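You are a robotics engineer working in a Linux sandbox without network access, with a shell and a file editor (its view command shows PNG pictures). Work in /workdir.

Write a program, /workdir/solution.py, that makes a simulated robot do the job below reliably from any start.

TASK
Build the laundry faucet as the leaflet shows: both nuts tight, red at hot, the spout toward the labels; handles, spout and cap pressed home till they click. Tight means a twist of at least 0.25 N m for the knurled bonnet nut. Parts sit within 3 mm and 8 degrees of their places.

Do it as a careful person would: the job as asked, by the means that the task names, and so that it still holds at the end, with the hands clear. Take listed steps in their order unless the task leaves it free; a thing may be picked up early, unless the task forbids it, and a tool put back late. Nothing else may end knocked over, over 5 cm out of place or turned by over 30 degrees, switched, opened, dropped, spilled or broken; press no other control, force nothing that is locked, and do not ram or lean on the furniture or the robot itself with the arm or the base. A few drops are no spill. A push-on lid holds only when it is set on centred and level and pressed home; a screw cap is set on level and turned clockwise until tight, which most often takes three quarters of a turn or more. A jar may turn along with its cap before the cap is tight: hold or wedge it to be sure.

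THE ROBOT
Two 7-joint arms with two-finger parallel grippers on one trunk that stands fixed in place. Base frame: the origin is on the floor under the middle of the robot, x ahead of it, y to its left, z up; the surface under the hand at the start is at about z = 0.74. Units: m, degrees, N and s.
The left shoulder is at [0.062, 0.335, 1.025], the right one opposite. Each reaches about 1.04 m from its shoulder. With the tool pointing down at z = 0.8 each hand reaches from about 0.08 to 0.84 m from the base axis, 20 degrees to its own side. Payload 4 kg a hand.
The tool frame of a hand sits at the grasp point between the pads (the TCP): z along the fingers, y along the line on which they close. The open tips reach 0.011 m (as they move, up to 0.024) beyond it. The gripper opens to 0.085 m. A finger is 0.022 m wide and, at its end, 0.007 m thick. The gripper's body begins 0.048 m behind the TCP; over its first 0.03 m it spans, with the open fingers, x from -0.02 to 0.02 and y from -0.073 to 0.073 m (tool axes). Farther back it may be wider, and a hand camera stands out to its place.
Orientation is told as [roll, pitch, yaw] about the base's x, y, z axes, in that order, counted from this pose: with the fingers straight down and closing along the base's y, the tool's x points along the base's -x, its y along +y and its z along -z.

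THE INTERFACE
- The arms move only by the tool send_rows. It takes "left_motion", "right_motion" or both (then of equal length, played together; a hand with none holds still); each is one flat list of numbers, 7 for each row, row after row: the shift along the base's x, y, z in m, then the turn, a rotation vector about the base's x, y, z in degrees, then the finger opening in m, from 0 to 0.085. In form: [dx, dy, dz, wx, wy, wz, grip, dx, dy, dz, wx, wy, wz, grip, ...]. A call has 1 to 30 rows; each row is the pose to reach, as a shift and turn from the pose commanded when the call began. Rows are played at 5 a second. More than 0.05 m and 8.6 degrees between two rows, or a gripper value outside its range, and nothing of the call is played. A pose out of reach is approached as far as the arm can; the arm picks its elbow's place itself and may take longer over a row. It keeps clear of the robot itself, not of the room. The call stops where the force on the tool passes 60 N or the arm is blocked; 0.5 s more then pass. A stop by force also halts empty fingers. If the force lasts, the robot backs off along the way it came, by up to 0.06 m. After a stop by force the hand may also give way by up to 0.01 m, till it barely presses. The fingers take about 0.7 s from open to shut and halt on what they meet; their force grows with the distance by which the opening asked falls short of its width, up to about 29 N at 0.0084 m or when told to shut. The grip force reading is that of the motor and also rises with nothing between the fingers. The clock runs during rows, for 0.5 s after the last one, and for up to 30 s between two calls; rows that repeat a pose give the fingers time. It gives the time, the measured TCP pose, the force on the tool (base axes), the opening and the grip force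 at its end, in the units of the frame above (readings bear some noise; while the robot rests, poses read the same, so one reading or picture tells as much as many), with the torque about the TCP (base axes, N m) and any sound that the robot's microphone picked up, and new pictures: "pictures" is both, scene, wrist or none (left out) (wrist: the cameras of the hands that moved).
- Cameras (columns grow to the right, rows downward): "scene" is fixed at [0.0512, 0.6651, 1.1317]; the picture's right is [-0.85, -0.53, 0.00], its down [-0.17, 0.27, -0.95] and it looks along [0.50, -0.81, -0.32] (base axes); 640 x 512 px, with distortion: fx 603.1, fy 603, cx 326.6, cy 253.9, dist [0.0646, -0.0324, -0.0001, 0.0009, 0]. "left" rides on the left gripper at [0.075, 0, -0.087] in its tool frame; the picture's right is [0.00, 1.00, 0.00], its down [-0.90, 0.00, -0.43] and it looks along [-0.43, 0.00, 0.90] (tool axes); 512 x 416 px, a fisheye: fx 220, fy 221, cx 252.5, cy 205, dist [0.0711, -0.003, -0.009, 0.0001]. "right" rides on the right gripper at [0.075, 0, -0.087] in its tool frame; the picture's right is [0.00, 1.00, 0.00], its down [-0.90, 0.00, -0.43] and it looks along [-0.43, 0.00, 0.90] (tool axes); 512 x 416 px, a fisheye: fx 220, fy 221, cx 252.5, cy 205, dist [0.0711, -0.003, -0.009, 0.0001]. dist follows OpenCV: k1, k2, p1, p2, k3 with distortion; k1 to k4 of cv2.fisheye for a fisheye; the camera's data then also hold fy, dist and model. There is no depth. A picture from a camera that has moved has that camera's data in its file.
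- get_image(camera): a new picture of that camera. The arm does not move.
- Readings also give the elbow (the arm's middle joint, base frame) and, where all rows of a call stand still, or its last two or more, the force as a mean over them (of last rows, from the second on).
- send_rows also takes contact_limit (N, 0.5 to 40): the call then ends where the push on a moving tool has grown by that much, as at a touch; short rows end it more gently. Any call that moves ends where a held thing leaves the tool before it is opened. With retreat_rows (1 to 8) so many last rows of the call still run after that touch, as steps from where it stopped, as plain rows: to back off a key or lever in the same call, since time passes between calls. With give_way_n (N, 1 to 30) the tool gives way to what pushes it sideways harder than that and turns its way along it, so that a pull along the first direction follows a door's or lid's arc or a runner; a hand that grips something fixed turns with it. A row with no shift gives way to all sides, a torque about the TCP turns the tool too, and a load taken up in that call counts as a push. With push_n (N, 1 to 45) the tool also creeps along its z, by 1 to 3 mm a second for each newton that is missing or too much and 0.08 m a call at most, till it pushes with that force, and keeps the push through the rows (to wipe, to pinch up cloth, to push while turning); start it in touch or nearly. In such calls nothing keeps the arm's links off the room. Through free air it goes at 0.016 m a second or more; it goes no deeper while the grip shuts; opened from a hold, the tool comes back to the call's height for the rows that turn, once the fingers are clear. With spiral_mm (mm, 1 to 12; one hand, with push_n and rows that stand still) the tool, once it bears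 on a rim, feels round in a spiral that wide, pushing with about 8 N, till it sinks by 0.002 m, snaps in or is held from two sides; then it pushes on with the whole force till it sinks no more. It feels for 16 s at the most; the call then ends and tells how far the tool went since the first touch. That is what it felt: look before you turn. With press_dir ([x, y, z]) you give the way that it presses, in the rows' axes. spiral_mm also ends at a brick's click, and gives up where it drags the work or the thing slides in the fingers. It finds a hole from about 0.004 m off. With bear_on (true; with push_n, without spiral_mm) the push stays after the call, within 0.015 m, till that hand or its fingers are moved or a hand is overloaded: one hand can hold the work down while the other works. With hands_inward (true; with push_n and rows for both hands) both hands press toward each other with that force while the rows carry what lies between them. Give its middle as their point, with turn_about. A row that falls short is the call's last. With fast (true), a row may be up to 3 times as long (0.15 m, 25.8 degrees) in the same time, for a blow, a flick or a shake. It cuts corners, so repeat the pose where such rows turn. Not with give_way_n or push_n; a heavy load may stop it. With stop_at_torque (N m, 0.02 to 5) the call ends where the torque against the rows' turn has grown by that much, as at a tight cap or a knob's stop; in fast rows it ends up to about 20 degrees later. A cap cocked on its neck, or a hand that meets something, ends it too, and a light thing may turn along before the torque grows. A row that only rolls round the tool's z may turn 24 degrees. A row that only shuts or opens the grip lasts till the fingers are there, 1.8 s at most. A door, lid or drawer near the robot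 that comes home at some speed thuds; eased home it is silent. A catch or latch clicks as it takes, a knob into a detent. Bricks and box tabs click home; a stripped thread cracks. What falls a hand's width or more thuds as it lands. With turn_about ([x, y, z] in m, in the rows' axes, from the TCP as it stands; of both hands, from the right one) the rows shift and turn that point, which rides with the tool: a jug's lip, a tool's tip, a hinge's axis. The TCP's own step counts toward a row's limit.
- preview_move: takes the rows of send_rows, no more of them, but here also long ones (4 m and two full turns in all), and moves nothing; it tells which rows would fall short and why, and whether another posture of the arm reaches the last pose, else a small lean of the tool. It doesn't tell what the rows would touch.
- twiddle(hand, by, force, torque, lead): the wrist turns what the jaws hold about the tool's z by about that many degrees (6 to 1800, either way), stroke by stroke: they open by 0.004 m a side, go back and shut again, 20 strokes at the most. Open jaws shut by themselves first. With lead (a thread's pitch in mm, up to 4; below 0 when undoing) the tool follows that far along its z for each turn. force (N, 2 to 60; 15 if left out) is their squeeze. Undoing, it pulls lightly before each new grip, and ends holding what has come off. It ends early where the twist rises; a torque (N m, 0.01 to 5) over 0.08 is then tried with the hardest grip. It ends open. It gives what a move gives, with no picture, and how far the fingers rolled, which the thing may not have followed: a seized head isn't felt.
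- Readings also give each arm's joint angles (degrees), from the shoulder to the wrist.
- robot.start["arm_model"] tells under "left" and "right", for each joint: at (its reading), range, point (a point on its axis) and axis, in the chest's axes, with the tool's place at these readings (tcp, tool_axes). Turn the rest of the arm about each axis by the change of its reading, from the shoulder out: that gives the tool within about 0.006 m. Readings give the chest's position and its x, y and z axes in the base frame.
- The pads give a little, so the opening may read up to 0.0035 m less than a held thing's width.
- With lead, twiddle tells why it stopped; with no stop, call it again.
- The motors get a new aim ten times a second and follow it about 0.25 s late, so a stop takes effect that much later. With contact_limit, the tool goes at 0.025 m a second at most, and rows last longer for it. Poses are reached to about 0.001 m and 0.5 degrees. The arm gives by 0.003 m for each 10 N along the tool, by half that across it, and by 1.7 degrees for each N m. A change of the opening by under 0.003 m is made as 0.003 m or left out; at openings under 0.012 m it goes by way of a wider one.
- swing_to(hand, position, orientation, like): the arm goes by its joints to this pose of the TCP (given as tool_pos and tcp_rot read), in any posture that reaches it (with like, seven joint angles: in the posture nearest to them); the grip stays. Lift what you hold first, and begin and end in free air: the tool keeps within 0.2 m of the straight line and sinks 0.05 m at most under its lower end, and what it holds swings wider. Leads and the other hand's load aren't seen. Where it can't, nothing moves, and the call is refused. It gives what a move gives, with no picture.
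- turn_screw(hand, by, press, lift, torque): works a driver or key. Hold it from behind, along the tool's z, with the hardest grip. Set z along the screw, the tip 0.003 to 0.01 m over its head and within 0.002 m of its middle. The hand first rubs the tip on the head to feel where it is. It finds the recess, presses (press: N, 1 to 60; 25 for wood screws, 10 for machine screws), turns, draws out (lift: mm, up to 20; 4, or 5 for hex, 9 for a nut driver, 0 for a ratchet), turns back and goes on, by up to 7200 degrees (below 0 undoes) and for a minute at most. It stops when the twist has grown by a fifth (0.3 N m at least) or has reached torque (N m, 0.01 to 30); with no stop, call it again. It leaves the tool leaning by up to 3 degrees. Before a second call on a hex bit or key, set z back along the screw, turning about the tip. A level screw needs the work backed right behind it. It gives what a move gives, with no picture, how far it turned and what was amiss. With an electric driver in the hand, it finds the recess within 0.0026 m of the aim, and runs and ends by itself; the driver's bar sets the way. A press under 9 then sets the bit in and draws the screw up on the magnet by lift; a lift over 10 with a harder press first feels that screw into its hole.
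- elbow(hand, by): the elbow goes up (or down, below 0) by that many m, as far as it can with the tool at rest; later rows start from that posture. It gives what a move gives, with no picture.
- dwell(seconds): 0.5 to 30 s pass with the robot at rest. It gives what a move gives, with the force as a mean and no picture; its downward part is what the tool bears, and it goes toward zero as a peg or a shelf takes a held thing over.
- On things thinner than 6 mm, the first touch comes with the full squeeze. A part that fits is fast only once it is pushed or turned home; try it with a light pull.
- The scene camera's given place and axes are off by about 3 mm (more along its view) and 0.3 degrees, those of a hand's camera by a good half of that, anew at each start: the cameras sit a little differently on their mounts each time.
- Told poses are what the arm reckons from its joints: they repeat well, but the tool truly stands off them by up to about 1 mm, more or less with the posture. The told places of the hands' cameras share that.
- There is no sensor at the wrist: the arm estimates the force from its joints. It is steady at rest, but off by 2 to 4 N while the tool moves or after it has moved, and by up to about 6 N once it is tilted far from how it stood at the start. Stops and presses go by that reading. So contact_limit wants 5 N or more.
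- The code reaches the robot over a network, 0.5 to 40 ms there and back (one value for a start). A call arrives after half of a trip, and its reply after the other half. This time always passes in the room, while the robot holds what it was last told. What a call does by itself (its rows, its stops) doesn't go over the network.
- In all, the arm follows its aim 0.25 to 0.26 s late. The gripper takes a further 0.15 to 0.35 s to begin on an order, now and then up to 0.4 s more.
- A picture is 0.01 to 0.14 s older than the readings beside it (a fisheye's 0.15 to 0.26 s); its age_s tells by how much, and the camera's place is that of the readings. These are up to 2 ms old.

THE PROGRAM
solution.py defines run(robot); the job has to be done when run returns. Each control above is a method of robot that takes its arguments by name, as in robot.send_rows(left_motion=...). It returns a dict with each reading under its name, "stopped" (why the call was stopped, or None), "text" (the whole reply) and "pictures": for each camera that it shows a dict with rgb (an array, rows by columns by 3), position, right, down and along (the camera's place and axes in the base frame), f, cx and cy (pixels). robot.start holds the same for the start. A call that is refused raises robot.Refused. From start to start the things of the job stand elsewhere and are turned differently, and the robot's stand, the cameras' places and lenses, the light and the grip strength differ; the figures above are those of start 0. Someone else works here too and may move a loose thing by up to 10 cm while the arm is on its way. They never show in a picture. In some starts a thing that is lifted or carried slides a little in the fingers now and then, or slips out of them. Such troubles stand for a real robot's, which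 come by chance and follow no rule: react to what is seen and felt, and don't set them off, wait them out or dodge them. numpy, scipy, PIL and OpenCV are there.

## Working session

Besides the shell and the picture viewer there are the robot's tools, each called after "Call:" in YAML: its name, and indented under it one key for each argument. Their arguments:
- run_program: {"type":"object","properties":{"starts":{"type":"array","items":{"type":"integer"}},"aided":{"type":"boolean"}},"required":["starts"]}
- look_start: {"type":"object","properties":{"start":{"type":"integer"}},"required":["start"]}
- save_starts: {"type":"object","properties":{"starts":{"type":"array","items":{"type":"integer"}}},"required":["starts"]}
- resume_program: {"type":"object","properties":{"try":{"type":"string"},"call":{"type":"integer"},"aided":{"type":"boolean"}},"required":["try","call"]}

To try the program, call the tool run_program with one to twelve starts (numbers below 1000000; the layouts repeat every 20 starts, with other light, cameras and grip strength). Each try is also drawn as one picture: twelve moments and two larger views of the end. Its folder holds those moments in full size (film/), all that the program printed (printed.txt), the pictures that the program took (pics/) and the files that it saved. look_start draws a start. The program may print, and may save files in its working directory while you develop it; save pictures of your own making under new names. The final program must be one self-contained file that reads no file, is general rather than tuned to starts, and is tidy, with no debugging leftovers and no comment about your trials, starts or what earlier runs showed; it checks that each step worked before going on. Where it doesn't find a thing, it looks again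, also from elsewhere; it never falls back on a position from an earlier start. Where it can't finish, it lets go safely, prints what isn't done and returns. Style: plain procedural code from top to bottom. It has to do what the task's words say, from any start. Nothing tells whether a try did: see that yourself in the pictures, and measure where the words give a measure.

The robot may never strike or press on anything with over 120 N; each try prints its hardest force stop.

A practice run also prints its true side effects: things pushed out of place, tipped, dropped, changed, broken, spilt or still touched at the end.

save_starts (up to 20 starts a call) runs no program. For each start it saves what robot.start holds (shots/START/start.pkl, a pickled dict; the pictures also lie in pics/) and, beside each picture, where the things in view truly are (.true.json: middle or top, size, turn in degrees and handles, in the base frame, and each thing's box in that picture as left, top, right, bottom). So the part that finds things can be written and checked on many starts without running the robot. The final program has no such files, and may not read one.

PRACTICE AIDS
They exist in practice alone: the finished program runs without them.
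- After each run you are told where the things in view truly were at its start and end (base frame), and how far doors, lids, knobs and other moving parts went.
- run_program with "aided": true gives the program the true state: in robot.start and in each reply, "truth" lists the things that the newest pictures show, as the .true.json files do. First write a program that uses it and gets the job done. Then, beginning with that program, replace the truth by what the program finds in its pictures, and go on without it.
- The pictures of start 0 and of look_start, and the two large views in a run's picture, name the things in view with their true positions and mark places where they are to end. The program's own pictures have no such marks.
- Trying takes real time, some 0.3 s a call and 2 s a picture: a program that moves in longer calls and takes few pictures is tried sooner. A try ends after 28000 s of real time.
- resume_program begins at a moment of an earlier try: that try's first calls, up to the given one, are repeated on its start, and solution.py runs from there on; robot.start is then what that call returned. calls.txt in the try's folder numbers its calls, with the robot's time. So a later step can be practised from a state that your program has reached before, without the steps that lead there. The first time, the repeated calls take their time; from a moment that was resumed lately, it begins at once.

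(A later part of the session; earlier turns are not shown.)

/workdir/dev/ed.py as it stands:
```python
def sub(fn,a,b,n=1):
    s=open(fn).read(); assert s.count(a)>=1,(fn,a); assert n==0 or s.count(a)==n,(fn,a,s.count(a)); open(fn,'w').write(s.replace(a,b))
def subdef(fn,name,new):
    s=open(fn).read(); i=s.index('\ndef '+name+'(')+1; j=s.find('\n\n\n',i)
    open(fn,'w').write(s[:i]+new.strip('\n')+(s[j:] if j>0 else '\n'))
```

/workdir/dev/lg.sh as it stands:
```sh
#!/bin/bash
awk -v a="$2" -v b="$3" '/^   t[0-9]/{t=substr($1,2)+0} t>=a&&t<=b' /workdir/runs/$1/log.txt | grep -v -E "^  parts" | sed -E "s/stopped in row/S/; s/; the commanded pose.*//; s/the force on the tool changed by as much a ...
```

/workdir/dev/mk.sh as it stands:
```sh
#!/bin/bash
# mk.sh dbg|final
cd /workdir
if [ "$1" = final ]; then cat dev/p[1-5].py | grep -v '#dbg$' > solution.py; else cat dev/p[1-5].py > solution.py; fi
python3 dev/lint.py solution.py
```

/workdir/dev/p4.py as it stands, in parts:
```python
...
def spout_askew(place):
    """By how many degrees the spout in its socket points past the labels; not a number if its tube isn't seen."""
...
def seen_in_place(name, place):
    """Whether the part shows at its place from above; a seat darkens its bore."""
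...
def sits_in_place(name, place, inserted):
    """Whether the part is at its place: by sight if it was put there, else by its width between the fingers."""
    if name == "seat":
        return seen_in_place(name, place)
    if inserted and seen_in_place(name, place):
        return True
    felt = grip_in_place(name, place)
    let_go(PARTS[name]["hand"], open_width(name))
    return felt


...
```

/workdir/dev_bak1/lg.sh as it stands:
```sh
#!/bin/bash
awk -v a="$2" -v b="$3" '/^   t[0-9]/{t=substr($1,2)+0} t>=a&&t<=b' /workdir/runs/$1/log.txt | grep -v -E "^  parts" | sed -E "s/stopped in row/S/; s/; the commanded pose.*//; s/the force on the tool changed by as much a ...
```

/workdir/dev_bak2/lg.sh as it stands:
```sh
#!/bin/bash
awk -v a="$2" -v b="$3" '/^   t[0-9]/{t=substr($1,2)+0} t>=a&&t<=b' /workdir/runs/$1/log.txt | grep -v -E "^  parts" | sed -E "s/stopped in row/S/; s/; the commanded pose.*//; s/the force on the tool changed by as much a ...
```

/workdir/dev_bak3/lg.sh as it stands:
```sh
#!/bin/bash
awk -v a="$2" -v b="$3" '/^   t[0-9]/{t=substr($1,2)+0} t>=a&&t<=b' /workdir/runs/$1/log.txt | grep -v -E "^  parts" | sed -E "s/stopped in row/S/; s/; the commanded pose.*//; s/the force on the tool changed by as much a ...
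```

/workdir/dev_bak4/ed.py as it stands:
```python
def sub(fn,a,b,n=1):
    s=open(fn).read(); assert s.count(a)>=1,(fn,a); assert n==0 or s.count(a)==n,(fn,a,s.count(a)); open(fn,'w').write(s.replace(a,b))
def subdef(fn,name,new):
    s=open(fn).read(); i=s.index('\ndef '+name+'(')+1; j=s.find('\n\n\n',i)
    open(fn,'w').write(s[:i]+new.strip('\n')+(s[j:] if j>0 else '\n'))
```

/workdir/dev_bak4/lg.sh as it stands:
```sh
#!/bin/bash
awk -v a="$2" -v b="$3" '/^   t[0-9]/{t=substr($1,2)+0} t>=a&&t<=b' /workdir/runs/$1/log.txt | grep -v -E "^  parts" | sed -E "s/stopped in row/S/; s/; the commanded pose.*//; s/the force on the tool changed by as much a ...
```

```bash
cd /workdir; ls runs | tail -3; dev/lg.sh 033_start951 760 900 | cut -c1-200 | grep -v "^  body" | tail -120
```

```text
032_start973
032_start996
033_start951
 slide 0.9 0.71
 mark [ 0.29 -0.79] 0.6 0.64
 t766.3 r [560.4 -35. 979.8] e [ 0.4 0.4 -0.5] [0.0, -0.1, 162.9] F [2.2, -0.4, -2.7] w 0.0241 28.6 
 t767.6 r [559.9 -35.4 924. ] e [-0.1 -0. 0.4] [0.0, 0.1, 162.8] F [2.8, -0.2, -2.3] w 0.0241 28.5 
 shot 6 spout above
 above 0.59 [ 0.5599 -0.0353 0.808 ]
 t771.2 r [560.3 -35.4 894.9] e [ 0.3 -0. 14.9] [0.1, 0.1, 162.8] F [1.7, -0.6, -2.3] w 0.0241 29.0 {CL: 6.0} S 15 TOUCH
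 FOOT spout 0.8008 True
 t772.6 r [560.4 -35.4 895. ] e [ 0.4 -0. 0.1] [0.0, 0.1, 162.8] F [1.6, -0.1, -0.4] w 0.0445 0.0 
 t773.4 r [560.1 -35.6 909.9] e [ 0.1 -0.2 -1.1] [0.1, 0.1, 162.8] F [1.9, -0.6, -1.7] w 0.0445 0.1 
 t774.1 r [559.7 -35.7 921.8] e [-0.3 -0.3 -0.2] [0.0, 0.1, 162.8] F [2.0, -0.9, -1.3] w 0.0445 0.0 
 t775.4 r [487.7 -12.6 921.7] e [-0.3 -0.3 -0.3] [0.0, 0.1, 162.8] F [3.0, 0.2, -2.3] w 0.0445 0.2 
 shot 7 spout direction
 body [ 0.5597 -0.0346 -17.0149] True 0.9
 direction 1.0 0.49
 t776.7 r [487.8 -12.7 921.5] e [-0.2 -0. -0.5] [0.1, 0.1, 162.8] F [3.0, 0.2, -2.3] w 0.0445 0.0 
 shot 8 spout direction
 body [ 0.5595 -0.0342 -16.9667] True 0.89
 t777.8 r [559. -33.9 921.1] e [-0.5 0.3 -0.9] [0.1, -0.1, 162.9] F [1.3, 0.7, -1.5] w 0.0445 0.0 
 t778.7 r [559.1 -33.9 913.8] e [-0.4 0.3 -0.2] [0.1, 0.1, 162.8] F [2.7, -0.3, -1.5] w 0.0445 0.0 
 t780.7 r [559.4 -33.5 886.5] e [-0. 0.6 -0.5] [0.1, 0.1, 162.8] F [2.3, -1.8, -0.5] w 0.0445 0.1 {CL: 8} 
 t782.5 r [559.6 -34.3 887.7] e [ 0.2 -0.2 0.7] [0.0, 0.1, 162.8] F [1.7, -1.7, -1.4] w 0.0241 29.0 
 t783.8 r [559.5 -34.3 887.6] e [ 0.1 -0.2 0.6] [0.0, 0.2, 175.2] F [2.1, -1.3, 2.1] w 0.0241 28.7 
 t785.0 r [560. -33.9 886.9] e [ 0.6 0.2 -0.1] [0.0, 0.2, 175.2] F [2.4, -0.6, -0.6] w 0.0445 0.0 
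 t785.9 r [559.4 -34.4 921.8] e [-0. -0.3 -0.2] [0.0, 0.2, 175.2] F [2.4, -0.1, -0.7] w 0.0445 0.0 
 t787.2 r [487.7 -12.3 922.2] e [-0. -0. 0.2] [-0.2, 0.1, 163.0] F [3.0, -1.7, -1.2] w 0.0445 0.0 
 shot 9 spout direction
 body [ 0.5601 -0.0344 -17.075 ] True 0.8
 direction 12.5 0.45
 t788.6 r [488.8 -11.9 921.9] e [ 0.4 0.5 -0.1] [-0.2, 0.1, 163.0] F [2.8, -1.5, -1.1] w 0.0445 0.0 
 shot 10 spout direction
 body [ 0.5596 -0.034 -17.0561] True 0.91
 t789.6 r [559.4 -33.2 922.3] e [-0.2 0.8 0.3] [-0.1, -0.2, 163.0] F [2.2, -1.6, 0.0] w 0.0445 0.1 
 t790.6 r [559.7 -33.8 913.6] e [ 0.1 0.2 -0.4] [0.0, 0.0, 163.0] F [2.6, -1.8, -0.8] w 0.0445 0.1 
 t792.5 r [560. -34.2 886.4] e [ 0.4 -0.3 -0.6] [0.0, 0.0, 163.0] F [1.4, -0.9, 0.7] w 0.0445 0.1 {CL: 8} 
 t793.8 r [559.9 -33.9 887.5] e [0.3 0. 0.5] [-0.1, 0.1, 163.0] F [1.6, -1.9, 1.4] w 0.0232 28.6 
 t795.2 r [559.6 -34.1 887.4] e [-0. -0.2 0.4] [-0.2, 0.1, 150.3] F [-0.5, -2.4, 1.5] w 0.0232 28.5 
 t796.3 r [559.5 -34.1 886.4] e [-0.1 -0.2 -0.6] [0.2, -0.2, 150.3] F [0.9, -1.1, 0.3] w 0.044 0.0 
 t797.2 r [560. -34.2 922.2] e [ 0.4 -0.3 0.2] [0.1, -0.1, 150.3] F [1.0, -0.3, -1.0] w 0.044 0.0 
 t798.6 r [488.1 -12.1 922.5] e [ 0.2 -0.1 0.5] [-0.1, -0.1, 162.6] F [2.4, -0.6, -2.1] w 0.044 0.1 
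 shot 11 spout direction
 body [ 0.5601 -0.0343 -17.127 ] True 0.84
 direction 1.0 0.49
 t799.9 r [488.3 -12.2 922.3] e [-0.1 0.1 0.3] [-0.1, -0.1, 162.6] F [2.5, -0.6, -2.2] w 0.044 0.0 
 shot 12 spout direction
 body [ 0.5599 -0.0341 -17.1678] True 0.82
 t801.0 r [560.1 -33.9 921.6] e [ 0.2 0.2 -0.4] [-0.2, -0.2, 162.9] F [2.6, 1.0, -0.8] w 0.044 0.0 
 t801.9 r [559.8 -34.5 913.6] e [-0.1 -0.4 -0.4] [-0.1, 0.0, 162.8] F [2.5, 1.4, -0.3] w 0.044 0.1 
 t803.8 r [559.7 -34.3 886.1] e [-0.2 -0.1 -0.9] [-0.1, 0.0, 162.8] F [2.1, -0.2, -0.2] w 0.044 0.1 {CL: 8} 
 t805.7 r [560. -34.6 887.4] e [ 0.1 -0.4 0.4] [-0.2, 0.1, 162.8] F [2.7, -0.7, 1.1] w 0.0241 29.1 
 t807.2 r [559.9 -34.5 887.4] e [-0. -0.3 0.4] [-0.1, 0.1, 142.9] F [2.2, -1.5, 0.1] w 0.0241 28.8 
 t808.3 r [559.7 -34.4 886.9] e [-0.2 -0.2 -0.1] [-0.1, 0.1, 142.9] F [2.5, -1.5, -0.5] w 0.0445 0.1 
 t809.3 r [559.8 -33.7 922.1] e [-0.1 0.5 0.1] [-0.1, 0.1, 142.9] F [2.6, -0.3, -2.7] w 0.0445 0.1 
 t810.8 r [488. -12.2 922.4] e [-0.3 -0.2 0.4] [0.3, 0.3, 162.8] F [2.1, 0.4, -0.6] w 0.0445 0.1 
 shot 13 spout direction
 body [ 0.5597 -0.0347 -17.0891] True 0.86
 direction -19.0 0.34
 t812.2 r [488.1 -12.2 922.2] e [0.1 0.4 0.2] [0.3, 0.3, 162.7] F [2.1, 0.4, -0.5] w 0.0445 0.0 
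 shot 14 spout direction
 body [ 0.5598 -0.0344 -17.1129] True 0.76
 t813.3 r [559.5 -34.2 921.6] e [-0.3 0.2 -0.4] [-0.1, -0.3, 162.9] F [3.8, -0.5, -1.7] w 0.0445 0.0 
 t814.2 r [559.6 -35.3 913.7] e [-0.2 -0.9 -0.3] [-0.1, 0.0, 162.8] F [2.7, -0.6, -1.8] w 0.0445 0.0 
 t814.9 r [560.3 -33.9 913.6] e [ 0.4 -0.2 -0.4] [-0.1, 0.0, 162.8] F [2.5, -1.0, -2.0] w 0.0445 0.1 
 t816.9 r [560.5 -33.9 886.5] e [ 0.6 -0.2 -0.5] [-0.1, 0.0, 162.8] F [2.2, -1.1, -2.1] w 0.0445 0.1 {CL: 8} 
 t818.2 r [560.3 -34.1 887.9] e [ 0.4 -0.4 0.9] [-0.2, 0.0, 162.8] F [1.8, -2.8, -1.1] w 0.0232 28.8 
 t819.7 r [560.2 -33.7 887.8] e [ 0.3 -0. 0.8] [0.0, 0.1, -178.0] F [2.6, -3.5, 1.4] w 0.0232 28.3 
 t820.9 r [560.2 -34. 886.6] e [ 0.3 -0.3 -0.4] [0.0, 0.1, -178.0] F [2.0, -2.5, -0.2] w 0.044 0.0 
 t821.8 r [559.9 -34.2 921.9] e [-0. -0.5 -0.1] [0.0, 0.1, -178.0] F [2.0, -1.0, -1.8] w 0.044 0.1 
 t823.3 r [488.3 -12.7 921.8] e [ 0.2 -0.3 -0.2] [0.0, -0.2, 163.0] F [1.2, 0.1, -1.6] w 0.044 0.2 
 shot 15 spout direction
 body [ 0.5594 -0.0342 -17.0526] True 0.85
 direction 3.0 0.47
 t824.6 r [488. -11.8 922. ] e [0.3 0.4 0. ] [0.0, -0.2, 163.1] F [1.0, 0.3, -1.6] w 0.044 0.1 
 shot 16 spout direction
 body [ 0.5598 -0.0343 -17.1014] True 0.84
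 t825.7 r [559.4 -33.6 921.5] e [-0.4 0.7 -0.5] [0.0, -0.4, 163.1] F [0.9, 0.5, -1.7] w 0.044 0.1 
 t826.6 r [560.3 -34.4 914. ] e [ 0.5 -0.1 0. ] [0.0, -0.2, 163.1] F [0.8, 0.2, -0.2] w 0.044 0.1 
 t828.6 r [559.9 -34.4 886.4] e [ 0. -0.1 -0.6] [0.0, -0.2, 163.1] F [1.8, -1.4, -0.7] w 0.044 0.1 {CL: 8} 
 t830.4 r [560.5 -34.1 887.1] e [0.6 0.2 0.1] [0.0, 0.3, 163.0] F [2.0, -2.5, -0.8] w 0.0241 29.1 
 t831.5 r [560.4 -34.1 887.2] e [0.5 0.2 0.2] [0.0, 0.4, 167.9] F [1.8, -1.4, -1.5] w 0.0241 28.9 
 t832.7 r [559.4 -34.4 887.6] e [-0.5 -0.1 0.6] [0.1, 0.2, 168.0] F [2.5, -0.2, -1.2] w 0.0445 0.0 
 t833.6 r [560. -34.7 921.6] e [ 0.1 -0.4 -0.4] [0.1, 0.2, 167.9] F [2.1, -1.0, -0.2] w 0.0445 0.1 
 t835.0 r [488.2 -12.4 922.4] e [ 0.1 -0.2 0.4] [-0.1, 0.0, 163.0] F [2.3, -1.0, -2.7] w 0.0445 0.0 
 shot 17 spout direction
 body [ 0.5598 -0.0344 -17.0167] True 0.87
 direction 7.0 0.49
 t836.3 r [488.3 -12.5 922.2] e [ 0.2 -0. 0.2] [0.0, 0.0, 163.0] F [2.3, -1.0, -2.7] w 0.0445 0.1 
 shot 18 spout direction
 body [ 0.5597 -0.0342 -17.1027] True 0.89
 direction 7.0 0.47
 t837.6 r [488.3 -12.5 922.3] e [ 0.3 -0.4 0.3] [0.0, 0.0, 163.0] F [2.3, -0.9, -2.7] w 0.0445 0.0 
 shot 19 spout direction
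 body [ 0.5598 -0.0341 -17.1079] True 0.9
 t838.6 r [560.2 -33.3 921.9] e [ 0.4 0.8 -0.1] [0.0, -0.2, 163.1] F [1.8, -0.3, -2.7] w 0.0445 0.1 
 t839.5 r [559.8 -34.5 913.7] e [-0. -0.4 -0.3] [0.0, 0.0, 163.0] F [1.5, -0.3, -1.8] w 0.0445 0.1 
 t841.5 r [560. -34.4 886.5] e [ 0.2 -0.2 -0.5] [0.0, 0.0, 163.0] F [1.2, -0.9, -1.3] w 0.0445 0.0 {CL: 8} 
 t843.3 r [559.9 -34.7 887.5] e [ 0.1 -0.5 0.5] [-0.2, 0.1, 163.0] F [1.2, -0.4, 0.5] w 0.0235 28.8 
 t844.5 r [559.6 -34.3 887.5] e [-0.2 -0.1 0.5] [0.1, 0.4, 155.8] F [1.5, -1.7, 2.2] w 0.0235 28.4 
 t845.6 r [559.6 -34.3 887.4] e [-0.2 -0.1 0.4] [0.1, 0.4, 155.8] F [1.6, -0.7, -0.6] w 0.0445 0.0 
 t846.7 r [560.3 -34. 922.1] e [0.5 0.2 0.1] [0.1, 0.4, 155.8] F [1.7, -1.3, -2.0] w 0.0445 0.1 
 t848.0 r [488.3 -12.4 921.8] e [ 0.1 -0.3 -0.2] [-0.2, 0.0, 162.8] F [2.7, 0.1, -2.0] w 0.0445 0.1 
 shot 20 spout direction
 body [ 0.5596 -0.0343 -17.0442] True 0.88
 direction 1.5 0.44
 t849.3 r [488.4 -12.5 921.6] e [ 0.5 -0.2 -0.4] [-0.2, 0.0, 162.8] F [2.8, 0.2, -2.0] w 0.0445 0.1 
 shot 21 spout direction
 body [ 0.5598 -0.0343 -17.201 ] True 0.91
 t850.3 r [560.1 -33.9 921.6] e [ 0.3 0.4 -0.4] [-0.2, -0.2, 162.9] F [1.7, -0.5, -1.4] w 0.0445 0.0 
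 t851.3 r [559.7 -34. 913.9] e [-0.1 0.3 -0.1] [0.2, 0.3, 162.8] F [2.4, -1.3, -1.9] w 0.0445 0.2 
 t853.2 r [559.7 -34.3 886.7] e [-0.1 -0.1 -0.3] [0.2, 0.2, 162.8] F [1.8, 0.3, -2.4] w 0.044 0.0 {CL: 8} 
 t855.0 r [559.6 -34. 887.5] e [-0.2 0.2 0.5] [0.0, 0.3, 162.8] F [1.7, 0.1, -1.4] w 0.0241 29.0 
 t857.9 r [559.4 -34.1 886.2] e [-0.4 0.1 22.2] [0.0, 0.4, 162.8] F [2.2, 0.2, -1.7] w 0.0241 29.4 {CL: 28} heard: snap S 11 TOUCH
 t859.0 r [559.4 -34.1 886.1] e [-0.4 0.1 -0.1] [0.0, 0.4, 162.8] F [1.8, -0.2, -2.1] w 0.0445 0.1 
 t859.9 r [560.1 -33.8 922. ] e [0.3 0.4 0. ] [0.1, 0.1, 162.7] F [1.3, -1.2, -1.3] w 0.0445 0.1 
 t861.3 r [488.4 -12. 921.7] e [ 0.3 0.1 -0.3] [0.2, 0.1, 162.7] F [2.2, -0.8, -0.9] w 0.0445 0.1 
 shot 22 spout direction
 body [ 0.5601 -0.0341 -17.0011] True 0.81
 direction 1.5 0.39
 t862.6 r [487.8 -12. 981.4] e [-0.4 0.1 -0.6] [0.1, 0.1, 162.7] F [2.1, -0.9, -1.3] w 0.0445 0.0 
 t870.3 r [ 400.2 -339.5 1029.7] e [0. 0. 0.] [-0.1, 0.0, -90.1] F [1.1, 1.1, -1.6] w 0.0445 0.1 home 
```

```bash
cd /workdir; python3 - <<'EOF'
exec(open('dev/ed.py').read())
f='dev/p4.py'
sub(f,'''    if inserted and seen_in_place(name, place):
        return True''','''    if inserted and (abs(spout_askew(place)) < 30 if name == "spout" else seen_in_place(name, place)):
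        return True''')
EOF
rm -f dev/p5.py; dev/mk.sh dbg
```

```text
unused top: []
run UNDEFINED {'resumed'}
1241 lines; long: []
```

Call:
run_program:
  starts: [1012,1013,1014,1015,1016,1017,1018,1019,1020,1021,1022,1023]

```text
start 1012: the program ran to its end; ended at 792 s after 449 calls; force stops 0; side effects: none; picture: runs/034_start1012/film.png
truly, at the start (base frame, m): faucet body middle [0.58, 0.052, 0.776], turned 177.0 degrees; rubber valve seat middle [0.481, 0.381, 0.748], turned -89.0 degrees; valve cartridge middle [0.546, 0.382, 0.764], turned -89.0 degrees; red index plug middle [0.497, -0.17, 0.752], turned -93.0 degrees; rubber valve seat middle [0.482, 0.296, 0.748], turned -89.0 degrees; valve cartridge middle [0.547, 0.297, 0.764], turned -89.0 degrees; blue index plug middle [0.494, -0.229, 0.752], turned -93.0 degrees; spout collar middle [0.701, -0.189, 0.753], turned -93.0 degrees; breaker float middle [0.631, -0.186, 0.755], turned -93.0 degrees; knurled bonnet nut middle [0.614, 0.383, 0.752], turned -89.0 degrees; faucet handle middle [0.689, 0.383, 0.758], turned -89.0 degrees; knurled bonnet nut middle [0.615, 0.298, 0.752], turned -89.0 degrees; faucet handle middle [0.69, 0.298, 0.758], turned -89.0 degrees; swing spout middle [0.624, -0.315, 0.786], turned -93.0 degrees; breaker cap middle [0.561, -0.197, 0.76], turned -93.0 degrees; teal valve tray middle [0.587, 0.347, 0.746], turned -89.0 degrees
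truly, at the end (base frame, m): faucet body middle [0.572, 0.049, 0.776], turned 177.0 degrees; red index plug middle [0.623, 0.047, 0.857], turned 174.0 degrees; blue index plug middle [0.521, 0.052, 0.857], turned 174.0 degrees; spout collar middle [0.572, 0.049, 0.801], turned 174.0 degrees; breaker float middle [0.572, 0.049, 0.874], turned 174.0 degrees; knurled bonnet nut middle [0.623, 0.047, 0.812], turned -20.0 degrees; faucet handle middle [0.623, 0.047, 0.842], turned -2.0 degrees; knurled bonnet nut middle [0.521, 0.051, 0.812], turned -23.0 degrees; faucet handle middle [0.522, 0.051, 0.842], turned -2.0 degrees; swing spout middle [0.576, 0.111, 0.834], turned 176.0 degrees; breaker cap middle [0.572, 0.049, 0.878], turned 175.0 degrees; teal valve tray middle [0.587, 0.347, 0.746], turned -89.0 degrees; teal spout tray middle [0.599, -0.244, 0.757], turned -93.0 degrees; hand towel middle [0.177, -0.632, 0.996], its own corners [[0.358, -0.622, 0.824], [0.008, -0.627, 0.824], [0.0, -0.653, 0.852], [0.343, -0.647, 0.852]], 7% lying open
The faucet is built.

start 1013: the program ran to its end; ended at 783 s after 445 calls; force stops 0; side effects: none; picture: runs/034_start1013/film.png
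truly, at the start (base frame, m): faucet body middle [0.595, -0.057, 0.776], turned 87.0 degrees; rubber valve seat middle [0.476, 0.31, 0.748], turned -90.0 degrees; valve cartridge middle [0.541, 0.309, 0.764], turned -90.0 degrees; red index plug middle [0.477, -0.327, 0.752], turned -82.0 degrees; rubber valve seat middle [0.475, 0.225, 0.748], turned -90.0 degrees; valve cartridge middle [0.54, 0.224, 0.764], turned -90.0 degrees; blue index plug middle [0.486, -0.386, 0.752], turned -82.0 degrees; spout collar middle [0.682, -0.307, 0.753], turned -82.0 degrees; breaker float middle [0.612, -0.317, 0.755], turned -82.0 degrees; knurled bonnet nut middle [0.609, 0.309, 0.752], turned -90.0 degrees; faucet handle middle [0.684, 0.309, 0.758], turned -90.0 degrees; knurled bonnet nut middle [0.608, 0.224, 0.752], turned -90.0 degrees; faucet handle middle [0.683, 0.224, 0.758], turned -90.0 degrees; swing spout middle [0.629, -0.446, 0.786], turned -82.0 degrees; breaker cap middle [0.545, -0.342, 0.76], turned -82.0 degrees; teal spout tray middle [0.591, -0.381, 0.757], turned -82.0 degrees
truly, at the end (base frame, m): faucet body middle [0.585, -0.05, 0.776], turned 89.0 degrees; red index plug middle [0.583, -0.1, 0.857], turned -83.0 degrees; blue index plug middle [0.586, 0.002, 0.857], turned -83.0 degrees; spout collar middle [0.585, -0.05, 0.801], turned -83.0 degrees; knurled bonnet nut middle [0.583, -0.1, 0.812], turned -120.0 degrees; faucet handle middle [0.583, -0.101, 0.842], turned -92.0 degrees; knurled bonnet nut middle [0.586, 0.001, 0.812], turned -117.0 degrees; faucet handle middle [0.585, 0.001, 0.842], turned -92.0 degrees; swing spout middle [0.647, -0.051, 0.834], turned 89.0 degrees; breaker cap middle [0.585, -0.05, 0.878], turned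 -82.0 degrees; teal valve tray middle [0.581, 0.274, 0.746], turned -90.0 degrees; teal spout tray middle [0.59, -0.381, 0.757], turned -82.0 degrees
The faucet is built.

start 1014: the program ran to its end; ended at 790 s after 436 calls; force stops 0; side effects: none; picture: runs/034_start1014/film.png
truly, at the start (base frame, m): faucet body middle [0.521, -0.016, 0.776], turned 104.0 degrees; rubber valve seat middle [0.433, 0.299, 0.748], turned -94.0 degrees; valve cartridge middle [0.498, 0.295, 0.764], turned -94.0 degrees; red index plug middle [0.438, -0.253, 0.752], turned -82.0 degrees; rubber valve seat middle [0.427, 0.215, 0.748], turned -94.0 degrees; valve cartridge middle [0.492, 0.21, 0.764], turned -94.0 degrees; blue index plug middle [0.446, -0.312, 0.752], turned -82.0 degrees; spout collar middle [0.643, -0.235, 0.753], turned -82.0 degrees; breaker float middle [0.573, -0.244, 0.755], turned -82.0 degrees; knurled bonnet nut middle [0.566, 0.29, 0.752], turned -94.0 degrees; faucet handle middle [0.641, 0.284, 0.758], turned -94.0 degrees; knurled bonnet nut middle [0.56, 0.205, 0.752], turned -94.0 degrees; faucet handle middle [0.635, 0.2, 0.758], turned -94.0 degrees; swing spout middle [0.589, -0.373, 0.786], turned -82.0 degrees; breaker cap middle [0.506, -0.269, 0.76], turned -82.0 degrees; teal valve tray middle [0.535, 0.257, 0.746], turned -94.0 degrees
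truly, at the end (base frame, m): faucet body middle [0.522, -0.016, 0.776], turned 104.0 degrees; red index plug middle [0.535, -0.065, 0.857], turned -69.0 degrees; blue index plug middle [0.51, 0.033, 0.857], turned -68.0 degrees; spout collar middle [0.522, -0.016, 0.801], turned -68.0 degrees; knurled bonnet nut middle [0.534, -0.065, 0.812], turned -104.0 degrees; faucet handle middle [0.534, -0.065, 0.842], turned -81.0 degrees; knurled bonnet nut middle [0.51, 0.033, 0.812], turned -104.0 degrees; faucet handle middle [0.51, 0.033, 0.842], turned -82.0 degrees; swing spout middle [0.582, -0.003, 0.834], turned 102.0 degrees; breaker cap middle [0.522, -0.016, 0.878], turned -66.0 degrees; teal spout tray middle [0.552, -0.308, 0.757], turned -82.0 degrees; teal valve tray middle [0.535, 0.257, 0.746], turned -94.0 degrees; hand towel middle [0.127, -0.682, 0.996], its own corners [[0.308, -0.672, 0.824], [-0.042, -0.677, 0.824], [-0.05, -0.703, 0.852], [0.293, -0.697, 0.852]], 7% lying open
The faucet is built.

start 1015: the program ran to its end; ended at 820 s after 450 calls; force stops 0; side effects: none; picture: runs/034_start1015/film.png
truly, at the start (base frame, m): faucet body middle [0.492, -0.082, 0.776], turned -16.0 degrees; rubber valve seat middle [0.44, 0.184, 0.748], turned -84.0 degrees; valve cartridge middle [0.505, 0.191, 0.764], turned -84.0 degrees; red index plug middle [0.463, -0.283, 0.752], turned -94.0 degrees; rubber valve seat middle [0.449, 0.099, 0.748], turned -84.0 degrees; valve cartridge middle [0.514, 0.106, 0.764], turned -84.0 degrees; blue index plug middle [0.459, -0.343, 0.752], turned -94.0 degrees; spout collar middle [0.667, -0.306, 0.753], turned -94.0 degrees; breaker float middle [0.597, -0.302, 0.755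], turned -94.0 degrees; knurled bonnet nut middle [0.573, 0.198, 0.752], turned -84.0 degrees; faucet handle middle [0.647, 0.206, 0.758], turned -84.0 degrees; knurled bonnet nut middle [0.582, 0.113, 0.752], turned -84.0 degrees; faucet handle middle [0.656, 0.121, 0.758], turned -84.0 degrees; swing spout middle [0.586, -0.431, 0.786], turned -94.0 degrees; breaker cap middle [0.526, -0.312, 0.76], turned -94.0 degrees; teal valve tray middle [0.549, 0.16, 0.746], turned -84.0 degrees
truly, at the end (base frame, m): faucet body middle [0.493, -0.081, 0.776], turned -16.0 degrees; red index plug middle [0.444, -0.067, 0.857], turned 160.0 degrees; blue index plug middle [0.542, -0.095, 0.857], turned 159.0 degrees; spout collar middle [0.493, -0.081, 0.801], turned 153.0 degrees; breaker float middle [0.492, -0.081, 0.874], turned 162.0 degrees; knurled bonnet nut middle [0.444, -0.067, 0.812], turned -30.0 degrees; faucet handle middle [0.444, -0.067, 0.842], turned -5.0 degrees; knurled bonnet nut middle [0.541, -0.095, 0.812], turned -40.0 degrees; faucet handle middle [0.542, -0.095, 0.842], turned -9.0 degrees; swing spout middle [0.475, -0.141, 0.834], turned -17.0 degrees; breaker cap middle [0.493, -0.081, 0.878], turned 159.0 degrees; teal spout tray middle [0.564, -0.36, 0.757], turned -94.0 degrees; teal valve tray middle [0.549, 0.16, 0.746], turned -84.0 degrees; blue tape gun middle [0.561, 0.594, 0.769], turned 10.0 degrees
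The faucet is built.

start 1016: the program ran to its end; ended at 1135 s after 631 calls; force stops 0; side effects: none; picture: runs/034_start1016/film.png
truly, at the start (base frame, m): faucet body middle [0.623, -0.052, 0.776], turned -97.0 degrees; rubber valve seat middle [0.465, 0.315, 0.748], turned -95.0 degrees; valve cartridge middle [0.53, 0.309, 0.764], turned -95.0 degrees; red index plug middle [0.438, -0.293, 0.752], turned -87.0 degrees; rubber valve seat middle [0.457, 0.231, 0.748], turned -95.0 degrees; valve cartridge middle [0.522, 0.225, 0.764], turned -95.0 degrees; blue index plug middle [0.441, -0.353, 0.752], turned -87.0 degrees; spout collar middle [0.643, -0.293, 0.753], turned -87.0 degrees; breaker float middle [0.573, -0.296, 0.755], turned -87.0 degrees; knurled bonnet nut middle [0.598, 0.303, 0.752], turned -95.0 degrees; faucet handle middle [0.672, 0.296, 0.758], turned -95.0 degrees; knurled bonnet nut middle [0.59, 0.218, 0.752], turned -95.0 degrees; faucet handle middle [0.665, 0.211, 0.758], turned -95.0 degrees; swing spout middle [0.578, -0.426, 0.786], turned -87.0 degrees; breaker cap middle [0.504, -0.315, 0.76], turned -87.0 degrees; teal valve tray middle [0.567, 0.271, 0.746], turned -95.0 degrees
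truly, at the end (base frame, m): faucet body middle [0.599, -0.035, 0.776], turned -93.0 degrees; red index plug middle [0.601, 0.016, 0.857], turned -91.0 degrees; blue index plug middle [0.597, -0.086, 0.857], turned -90.0 degrees; spout collar middle [0.599, -0.035, 0.801], turned -90.0 degrees; breaker float middle [0.599, -0.035, 0.874], turned -91.0 degrees; knurled bonnet nut middle [0.596, -0.086, 0.812], turned -136.0 degrees; faucet handle middle [0.597, -0.086, 0.842], turned -99.0 degrees; knurled bonnet nut middle [0.601, 0.016, 0.812], turned -131.0 degrees; faucet handle middle [0.601, 0.015, 0.842], turned -100.0 degrees; swing spout middle [0.537, -0.032, 0.834], turned -93.0 degrees; breaker cap middle [0.562, -0.331, 0.76], turned -133.0 degrees; teal spout tray middle [0.545, -0.357, 0.757], turned -87.0 degrees; teal valve tray middle [0.567, 0.271, 0.746], turned -95.0 degrees
Not done: cap (middle)

start 1017: the program ran to its end; ended at 793 s after 447 calls; force stops 0; side effects: none; picture: runs/034_start1017/film.png
truly, at the start (base frame, m): faucet body middle [0.434, -0.066, 0.776], turned -21.0 degrees; rubber valve seat middle [0.377, 0.266, 0.748], turned -86.0 degrees; valve cartridge middle [0.442, 0.27, 0.764], turned -86.0 degrees; red index plug middle [0.38, -0.301, 0.752], turned -77.0 degrees; rubber valve seat middle [0.383, 0.181, 0.748], turned -86.0 degrees; valve cartridge middle [0.448, 0.186, 0.764], turned -86.0 degrees; blue index plug middle [0.393, -0.36, 0.752], turned -77.0 degrees; spout collar middle [0.582, -0.265, 0.753], turned -77.0 degrees; breaker float middle [0.513, -0.281, 0.755], turned -77.0 degrees; knurled bonnet nut middle [0.51, 0.276, 0.752], turned -86.0 degrees; faucet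 handle middle [0.584, 0.281, 0.758], turned -86.0 degrees; knurled bonnet nut middle [0.516, 0.191, 0.752], turned -86.0 degrees; faucet handle middle [0.591, 0.196, 0.758], turned -86.0 degrees; swing spout middle [0.54, -0.408, 0.786], turned -77.0 degrees; breaker cap middle [0.449, -0.311, 0.76], turned -77.0 degrees; teal spout tray middle [0.497, -0.346, 0.757], turned -77.0 degrees
truly, at the end (base frame, m): faucet body middle [0.434, -0.066, 0.776], turned -21.0 degrees; red index plug middle [0.386, -0.048, 0.857], turned 172.0 degrees; blue index plug middle [0.481, -0.084, 0.857], turned 172.0 degrees; spout collar middle [0.434, -0.065, 0.801], turned 173.0 degrees; breaker float middle [0.434, -0.066, 0.874], turned 172.0 degrees; knurled bonnet nut middle [0.482, -0.084, 0.812], turned -30.0 degrees; faucet handle middle [0.386, -0.048, 0.842], turned -14.0 degrees; knurled bonnet nut middle [0.387, -0.048, 0.812], turned -37.0 degrees; faucet handle middle [0.481, -0.084, 0.842], turned -14.0 degrees; swing spout middle [0.413, -0.124, 0.834], turned -20.0 degrees; breaker cap middle [0.434, -0.066, 0.878], turned 173.0 degrees; teal spout tray middle [0.497, -0.346, 0.757], turned -77.0 degrees; teal valve tray middle [0.484, 0.239, 0.746], turned -86.0 degrees
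The faucet is built.

start 1018: the program ran to its end; ended at 817 s after 447 calls; force stops 0; side effects: none; picture: runs/034_start1018/film.png
truly, at the start (base frame, m): faucet body middle [0.553, -0.066, 0.776], turned 69.0 degrees; rubber valve seat middle [0.501, 0.281, 0.748], turned -94.0 degrees; valve cartridge middle [0.566, 0.276, 0.764], turned -94.0 degrees; red index plug middle [0.479, -0.26, 0.752], turned -90.0 degrees; rubber valve seat middle [0.495, 0.196, 0.748], turned -94.0 degrees; valve cartridge middle [0.56, 0.191, 0.764], turned -94.0 degrees; blue index plug middle [0.479, -0.32, 0.752], turned -90.0 degrees; spout collar middle [0.684, -0.271, 0.753], turned -90.0 degrees; breaker float middle [0.614, -0.271, 0.755], turned -90.0 degrees; knurled bonnet nut middle [0.634, 0.271, 0.752], turned -94.0 degrees; faucet handle middle [0.709, 0.265, 0.758], turned -94.0 degrees; knurled bonnet nut middle [0.627, 0.186, 0.752], turned -94.0 degrees; faucet handle middle [0.702, 0.181, 0.758], turned -94.0 degrees; swing spout middle [0.611, -0.401, 0.786], turned -90.0 degrees; breaker cap middle [0.544, -0.285, 0.76], turned -90.0 degrees; teal spout tray middle [0.584, -0.331, 0.757], turned -90.0 degrees
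truly, at the end (base frame, m): faucet body middle [0.552, -0.066, 0.776], turned 69.0 degrees; red index plug middle [0.533, -0.114, 0.857], turned -112.0 degrees; blue index plug middle [0.57, -0.019, 0.857], turned -111.0 degrees; spout collar middle [0.552, -0.066, 0.801], turned -119.0 degrees; knurled bonnet nut middle [0.57, -0.019, 0.812], turned -150.0 degrees; faucet handle middle [0.57, -0.019, 0.842], turned -125.0 degrees; knurled bonnet nut middle [0.533, -0.114, 0.812], turned -151.0 degrees; faucet handle middle [0.533, -0.114, 0.842], turned -115.0 degrees; swing spout middle [0.609, -0.089, 0.834], turned 68.0 degrees; breaker cap middle [0.552, -0.066, 0.878], turned -115.0 degrees; teal spout tray middle [0.584, -0.331, 0.757], turned -90.0 degrees; teal valve tray middle [0.603, 0.238, 0.746], turned -94.0 degrees
The faucet is built.

start 1019: the program ran to its end; ended at 782 s after 424 calls; force stops 0; side effects: none; picture: runs/034_start1019/film.png
truly, at the start (base frame, m): faucet body middle [0.482, -0.049, 0.776], turned -108.0 degrees; rubber valve seat middle [0.383, 0.242, 0.748], turned -88.0 degrees; valve cartridge middle [0.448, 0.244, 0.764], turned -88.0 degrees; red index plug middle [0.38, -0.247, 0.752], turned -94.0 degrees; rubber valve seat middle [0.385, 0.157, 0.748], turned -88.0 degrees; valve cartridge middle [0.45, 0.159, 0.764], turned -88.0 degrees; blue index plug middle [0.376, -0.307, 0.752], turned -94.0 degrees; spout collar middle [0.584, -0.273, 0.753], turned -94.0 degrees; breaker float middle [0.514, -0.268, 0.755], turned -94.0 degrees; knurled bonnet nut middle [0.516, 0.246, 0.752], turned -88.0 degrees; faucet handle middle [0.591, 0.248, 0.758], turned -88.0 degrees; knurled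 bonnet nut middle [0.518, 0.161, 0.752], turned -88.0 degrees; faucet handle middle [0.593, 0.163, 0.758], turned -88.0 degrees; swing spout middle [0.502, -0.397, 0.786], turned -94.0 degrees; breaker cap middle [0.443, -0.277, 0.76], turned -94.0 degrees; teal valve tray middle [0.489, 0.21, 0.746], turned -88.0 degrees
truly, at the end (base frame, m): faucet body middle [0.482, -0.049, 0.776], turned -107.0 degrees; red index plug middle [0.498, 0.0, 0.857], turned -112.0 degrees; blue index plug middle [0.467, -0.097, 0.857], turned -113.0 degrees; spout collar middle [0.482, -0.049, 0.801], turned -113.0 degrees; breaker float middle [0.482, -0.048, 0.874], turned -112.0 degrees; knurled bonnet nut middle [0.467, -0.097, 0.812], turned -138.0 degrees; faucet handle middle [0.497, 0.0, 0.842], turned -105.0 degrees; knurled bonnet nut middle [0.497, 0.0, 0.812], turned -137.0 degrees; faucet handle middle [0.467, -0.097, 0.842], turned -106.0 degrees; swing spout middle [0.423, -0.03, 0.834], turned -108.0 degrees; breaker cap middle [0.482, -0.049, 0.878], turned -114.0 degrees; teal spout tray middle [0.479, -0.325, 0.757], turned -95.0 degrees; teal valve tray middle [0.489, 0.21, 0.746], turned -88.0 degrees; blue tape gun middle [0.511, 0.644, 0.769], turned 10.0 degrees
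The faucet is built.

start 1020: the program ran to its end; ended at 815 s after 461 calls; force stops 0; side effects: none; picture: runs/034_start1020/film.png
truly, at the start (base frame, m): faucet body middle [0.465, -0.07, 0.776], turned 20.0 degrees; rubber valve seat middle [0.351, 0.24, 0.748], turned -93.0 degrees; valve cartridge middle [0.416, 0.236, 0.764], turned -93.0 degrees; red index plug middle [0.351, -0.34, 0.752], turned -83.0 degrees; rubber valve seat middle [0.346, 0.155, 0.748], turned -93.0 degrees; valve cartridge middle [0.411, 0.151, 0.764], turned -93.0 degrees; blue index plug middle [0.358, -0.399, 0.752], turned -83.0 degrees; spout collar middle [0.556, -0.326, 0.753], turned -83.0 degrees; breaker float middle [0.487, -0.334, 0.755], turned -83.0 degrees; knurled bonnet nut middle [0.484, 0.232, 0.752], turned -93.0 degrees; faucet handle middle [0.559, 0.227, 0.758], turned -93.0 degrees; knurled bonnet nut middle [0.479, 0.147, 0.752], turned -93.0 degrees; faucet handle middle [0.554, 0.142, 0.758], turned -93.0 degrees; swing spout middle [0.5, -0.463, 0.786], turned -83.0 degrees; breaker cap middle [0.419, -0.357, 0.76], turned -83.0 degrees; teal valve tray middle [0.454, 0.199, 0.746], turned -93.0 degrees
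truly, at the end (base frame, m): faucet body middle [0.465, -0.07, 0.776], turned 20.0 degrees; red index plug middle [0.418, -0.087, 0.857], turned -153.0 degrees; blue index plug middle [0.513, -0.052, 0.857], turned -153.0 degrees; spout collar middle [0.465, -0.07, 0.801], turned -153.0 degrees; breaker float middle [0.465, -0.07, 0.874], turned -149.0 degrees; knurled bonnet nut middle [0.417, -0.087, 0.812], turned -13.0 degrees; faucet handle middle [0.418, -0.087, 0.842], turned 11.0 degrees; knurled bonnet nut middle [0.513, -0.052, 0.812], turned -7.0 degrees; faucet handle middle [0.513, -0.052, 0.842], turned 17.0 degrees; swing spout middle [0.486, -0.128, 0.834], turned 20.0 degrees; breaker cap middle [0.465, -0.07, 0.878], turned -150.0 degrees; teal spout tray middle [0.463, -0.397, 0.757], turned -83.0 degrees; teal valve tray middle [0.454, 0.199, 0.746], turned -93.0 degrees
The faucet is built.

start 1021: the program ran to its end; ended at 797 s after 437 calls; force stops 0; side effects: none; picture: runs/034_start1021/film.png
truly, at the start (base frame, m): faucet body middle [0.424, -0.089, 0.776], turned 1.0 degrees; rubber valve seat middle [0.357, 0.219, 0.748], turned -91.0 degrees; valve cartridge middle [0.422, 0.218, 0.764], turned -91.0 degrees; red index plug middle [0.358, -0.311, 0.752], turned -101.0 degrees; rubber valve seat middle [0.355, 0.134, 0.748], turned -91.0 degrees; valve cartridge middle [0.42, 0.133, 0.764], turned -91.0 degrees; blue index plug middle [0.347, -0.37, 0.752], turned -101.0 degrees; spout collar middle [0.558, -0.359, 0.753], turned -101.0 degrees; breaker float middle [0.489, -0.346, 0.755], turned -101.0 degrees; knurled bonnet nut middle [0.49, 0.216, 0.752], turned -91.0 degrees; faucet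 handle middle [0.565, 0.215, 0.758], turned -91.0 degrees; knurled bonnet nut middle [0.488, 0.131, 0.752], turned -91.0 degrees; faucet handle middle [0.563, 0.13, 0.758], turned -91.0 degrees; swing spout middle [0.463, -0.473, 0.786], turned -101.0 degrees; breaker cap middle [0.417, -0.347, 0.76], turned -101.0 degrees; teal spout tray middle [0.448, -0.399, 0.757], turned -101.0 degrees
truly, at the end (base frame, m): faucet body middle [0.424, -0.088, 0.776], turned 0.0 degrees; red index plug middle [0.374, -0.088, 0.857], turned 169.0 degrees; blue index plug middle [0.476, -0.087, 0.857], turned 169.0 degrees; spout collar middle [0.425, -0.088, 0.801], turned 166.0 degrees; breaker float middle [0.425, -0.088, 0.874], turned 170.0 degrees; knurled bonnet nut middle [0.475, -0.087, 0.812], turned -20.0 degrees; faucet handle middle [0.374, -0.088, 0.842], turned 0.0 degrees; knurled bonnet nut middle [0.374, -0.088, 0.812], turned -21.0 degrees; faucet handle middle [0.476, -0.087, 0.842], turned -1.0 degrees; swing spout middle [0.426, -0.15, 0.834], turned 1.0 degrees; breaker cap middle [0.424, -0.088, 0.878], turned 167.0 degrees; teal spout tray middle [0.448, -0.399, 0.757], turned -101.0 degrees; teal valve tray middle [0.461, 0.182, 0.746], turned -91.0 degrees; faucet leaflet middle [0.766, -0.189, 0.873], turned -90.0 degrees
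The faucet is built.

start 1022: the program ran to its end; ended at 783 s after 436 calls; force stops 0; side effects: none; picture: runs/034_start1022/film.png
truly, at the start (base frame, m): faucet body middle [0.593, 0.004, 0.776], turned 88.0 degrees; rubber valve seat middle [0.44, 0.35, 0.748], turned -94.0 degrees; valve cartridge middle [0.504, 0.345, 0.764], turned -94.0 degrees; red index plug middle [0.462, -0.179, 0.752], turned -95.0 degrees; rubber valve seat middle [0.434, 0.265, 0.748], turned -94.0 degrees; valve cartridge middle [0.499, 0.261, 0.764], turned -94.0 degrees; blue index plug middle [0.457, -0.239, 0.752], turned -95.0 degrees; spout collar middle [0.665, -0.206, 0.753], turned -95.0 degrees; breaker float middle [0.595, -0.2, 0.755], turned -95.0 degrees; knurled bonnet nut middle [0.572, 0.341, 0.752], turned -94.0 degrees; faucet handle middle [0.647, 0.336, 0.758], turned -94.0 degrees; knurled bonnet nut middle [0.567, 0.256, 0.752], turned -94.0 degrees; faucet handle middle [0.642, 0.251, 0.758], turned -94.0 degrees; swing spout middle [0.583, -0.33, 0.786], turned -95.0 degrees; breaker cap middle [0.524, -0.21, 0.76], turned -95.0 degrees; teal valve tray middle [0.542, 0.308, 0.746], turned -94.0 degrees
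truly, at the end (base frame, m): faucet body middle [0.593, 0.005, 0.776], turned 89.0 degrees; red index plug middle [0.592, -0.046, 0.857], turned -97.0 degrees; blue index plug middle [0.594, 0.056, 0.857], turned -97.0 degrees; spout collar middle [0.593, 0.005, 0.801], turned -97.0 degrees; knurled bonnet nut middle [0.591, -0.046, 0.812], turned -178.0 degrees; faucet handle middle [0.592, -0.046, 0.842], turned -96.0 degrees; knurled bonnet nut middle [0.594, 0.056, 0.812], turned -119.0 degrees; faucet handle middle [0.594, 0.056, 0.842], turned -96.0 degrees; swing spout middle [0.655, 0.003, 0.834], turned 88.0 degrees; breaker cap middle [0.593, 0.005, 0.878], turned -98.0 degrees; teal valve tray middle [0.542, 0.308, 0.746], turned -94.0 degrees; teal spout tray middle [0.56, -0.258, 0.757], turned -95.0 degrees; hand towel middle [0.127, -0.632, 0.996], its own corners [[0.308, -0.622, 0.824], [-0.042, -0.627, 0.824], [-0.05, -0.653, 0.852], [0.293, -0.647, 0.852]], 7% lying open
The faucet is built.

start 1023: the program ran to its end; ended at 779 s after 429 calls; force stops 0; side effects: none; picture: runs/034_start1023/film.png
truly, at the start (base frame, m): faucet body middle [0.554, -0.083, 0.776], turned 82.0 degrees; rubber valve seat middle [0.461, 0.32, 0.748], turned -93.0 degrees; valve cartridge middle [0.526, 0.317, 0.764], turned -93.0 degrees; red index plug middle [0.433, -0.326, 0.752], turned -83.0 degrees; rubber valve seat middle [0.457, 0.235, 0.748], turned -93.0 degrees; valve cartridge middle [0.522, 0.232, 0.764], turned -93.0 degrees; blue index plug middle [0.44, -0.386, 0.752], turned -83.0 degrees; spout collar middle [0.638, -0.312, 0.753], turned -83.0 degrees; breaker float middle [0.568, -0.32, 0.755], turned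 -83.0 degrees; knurled bonnet nut middle [0.594, 0.313, 0.752], turned -93.0 degrees; faucet handle middle [0.669, 0.309, 0.758], turned -93.0 degrees; knurled bonnet nut middle [0.59, 0.228, 0.752], turned -93.0 degrees; faucet handle middle [0.665, 0.224, 0.758], turned -93.0 degrees; swing spout middle [0.581, -0.45, 0.786], turned -83.0 degrees; breaker cap middle [0.5, -0.343, 0.76], turned -83.0 degrees; teal valve tray middle [0.564, 0.28, 0.746], turned -93.0 degrees
truly, at the end (base frame, m): faucet body middle [0.554, -0.083, 0.776], turned 82.0 degrees; red index plug middle [0.547, -0.134, 0.857], turned -91.0 degrees; blue index plug middle [0.561, -0.032, 0.857], turned -91.0 degrees; spout collar middle [0.554, -0.083, 0.801], turned -91.0 degrees; knurled bonnet nut middle [0.547, -0.133, 0.812], turned -137.0 degrees; faucet handle middle [0.547, -0.133, 0.842], turned -101.0 degrees; knurled bonnet nut middle [0.561, -0.032, 0.812], turned -134.0 degrees; faucet handle middle [0.561, -0.032, 0.842], turned -101.0 degrees; swing spout middle [0.615, -0.09, 0.834], turned 83.0 degrees; breaker cap middle [0.554, -0.083, 0.878], turned -91.0 degrees; teal spout tray middle [0.545, -0.383, 0.757], turned -83.0 degrees; teal valve tray middle [0.564, 0.28, 0.746], turned -93.0 degrees
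The faucet is built.
```

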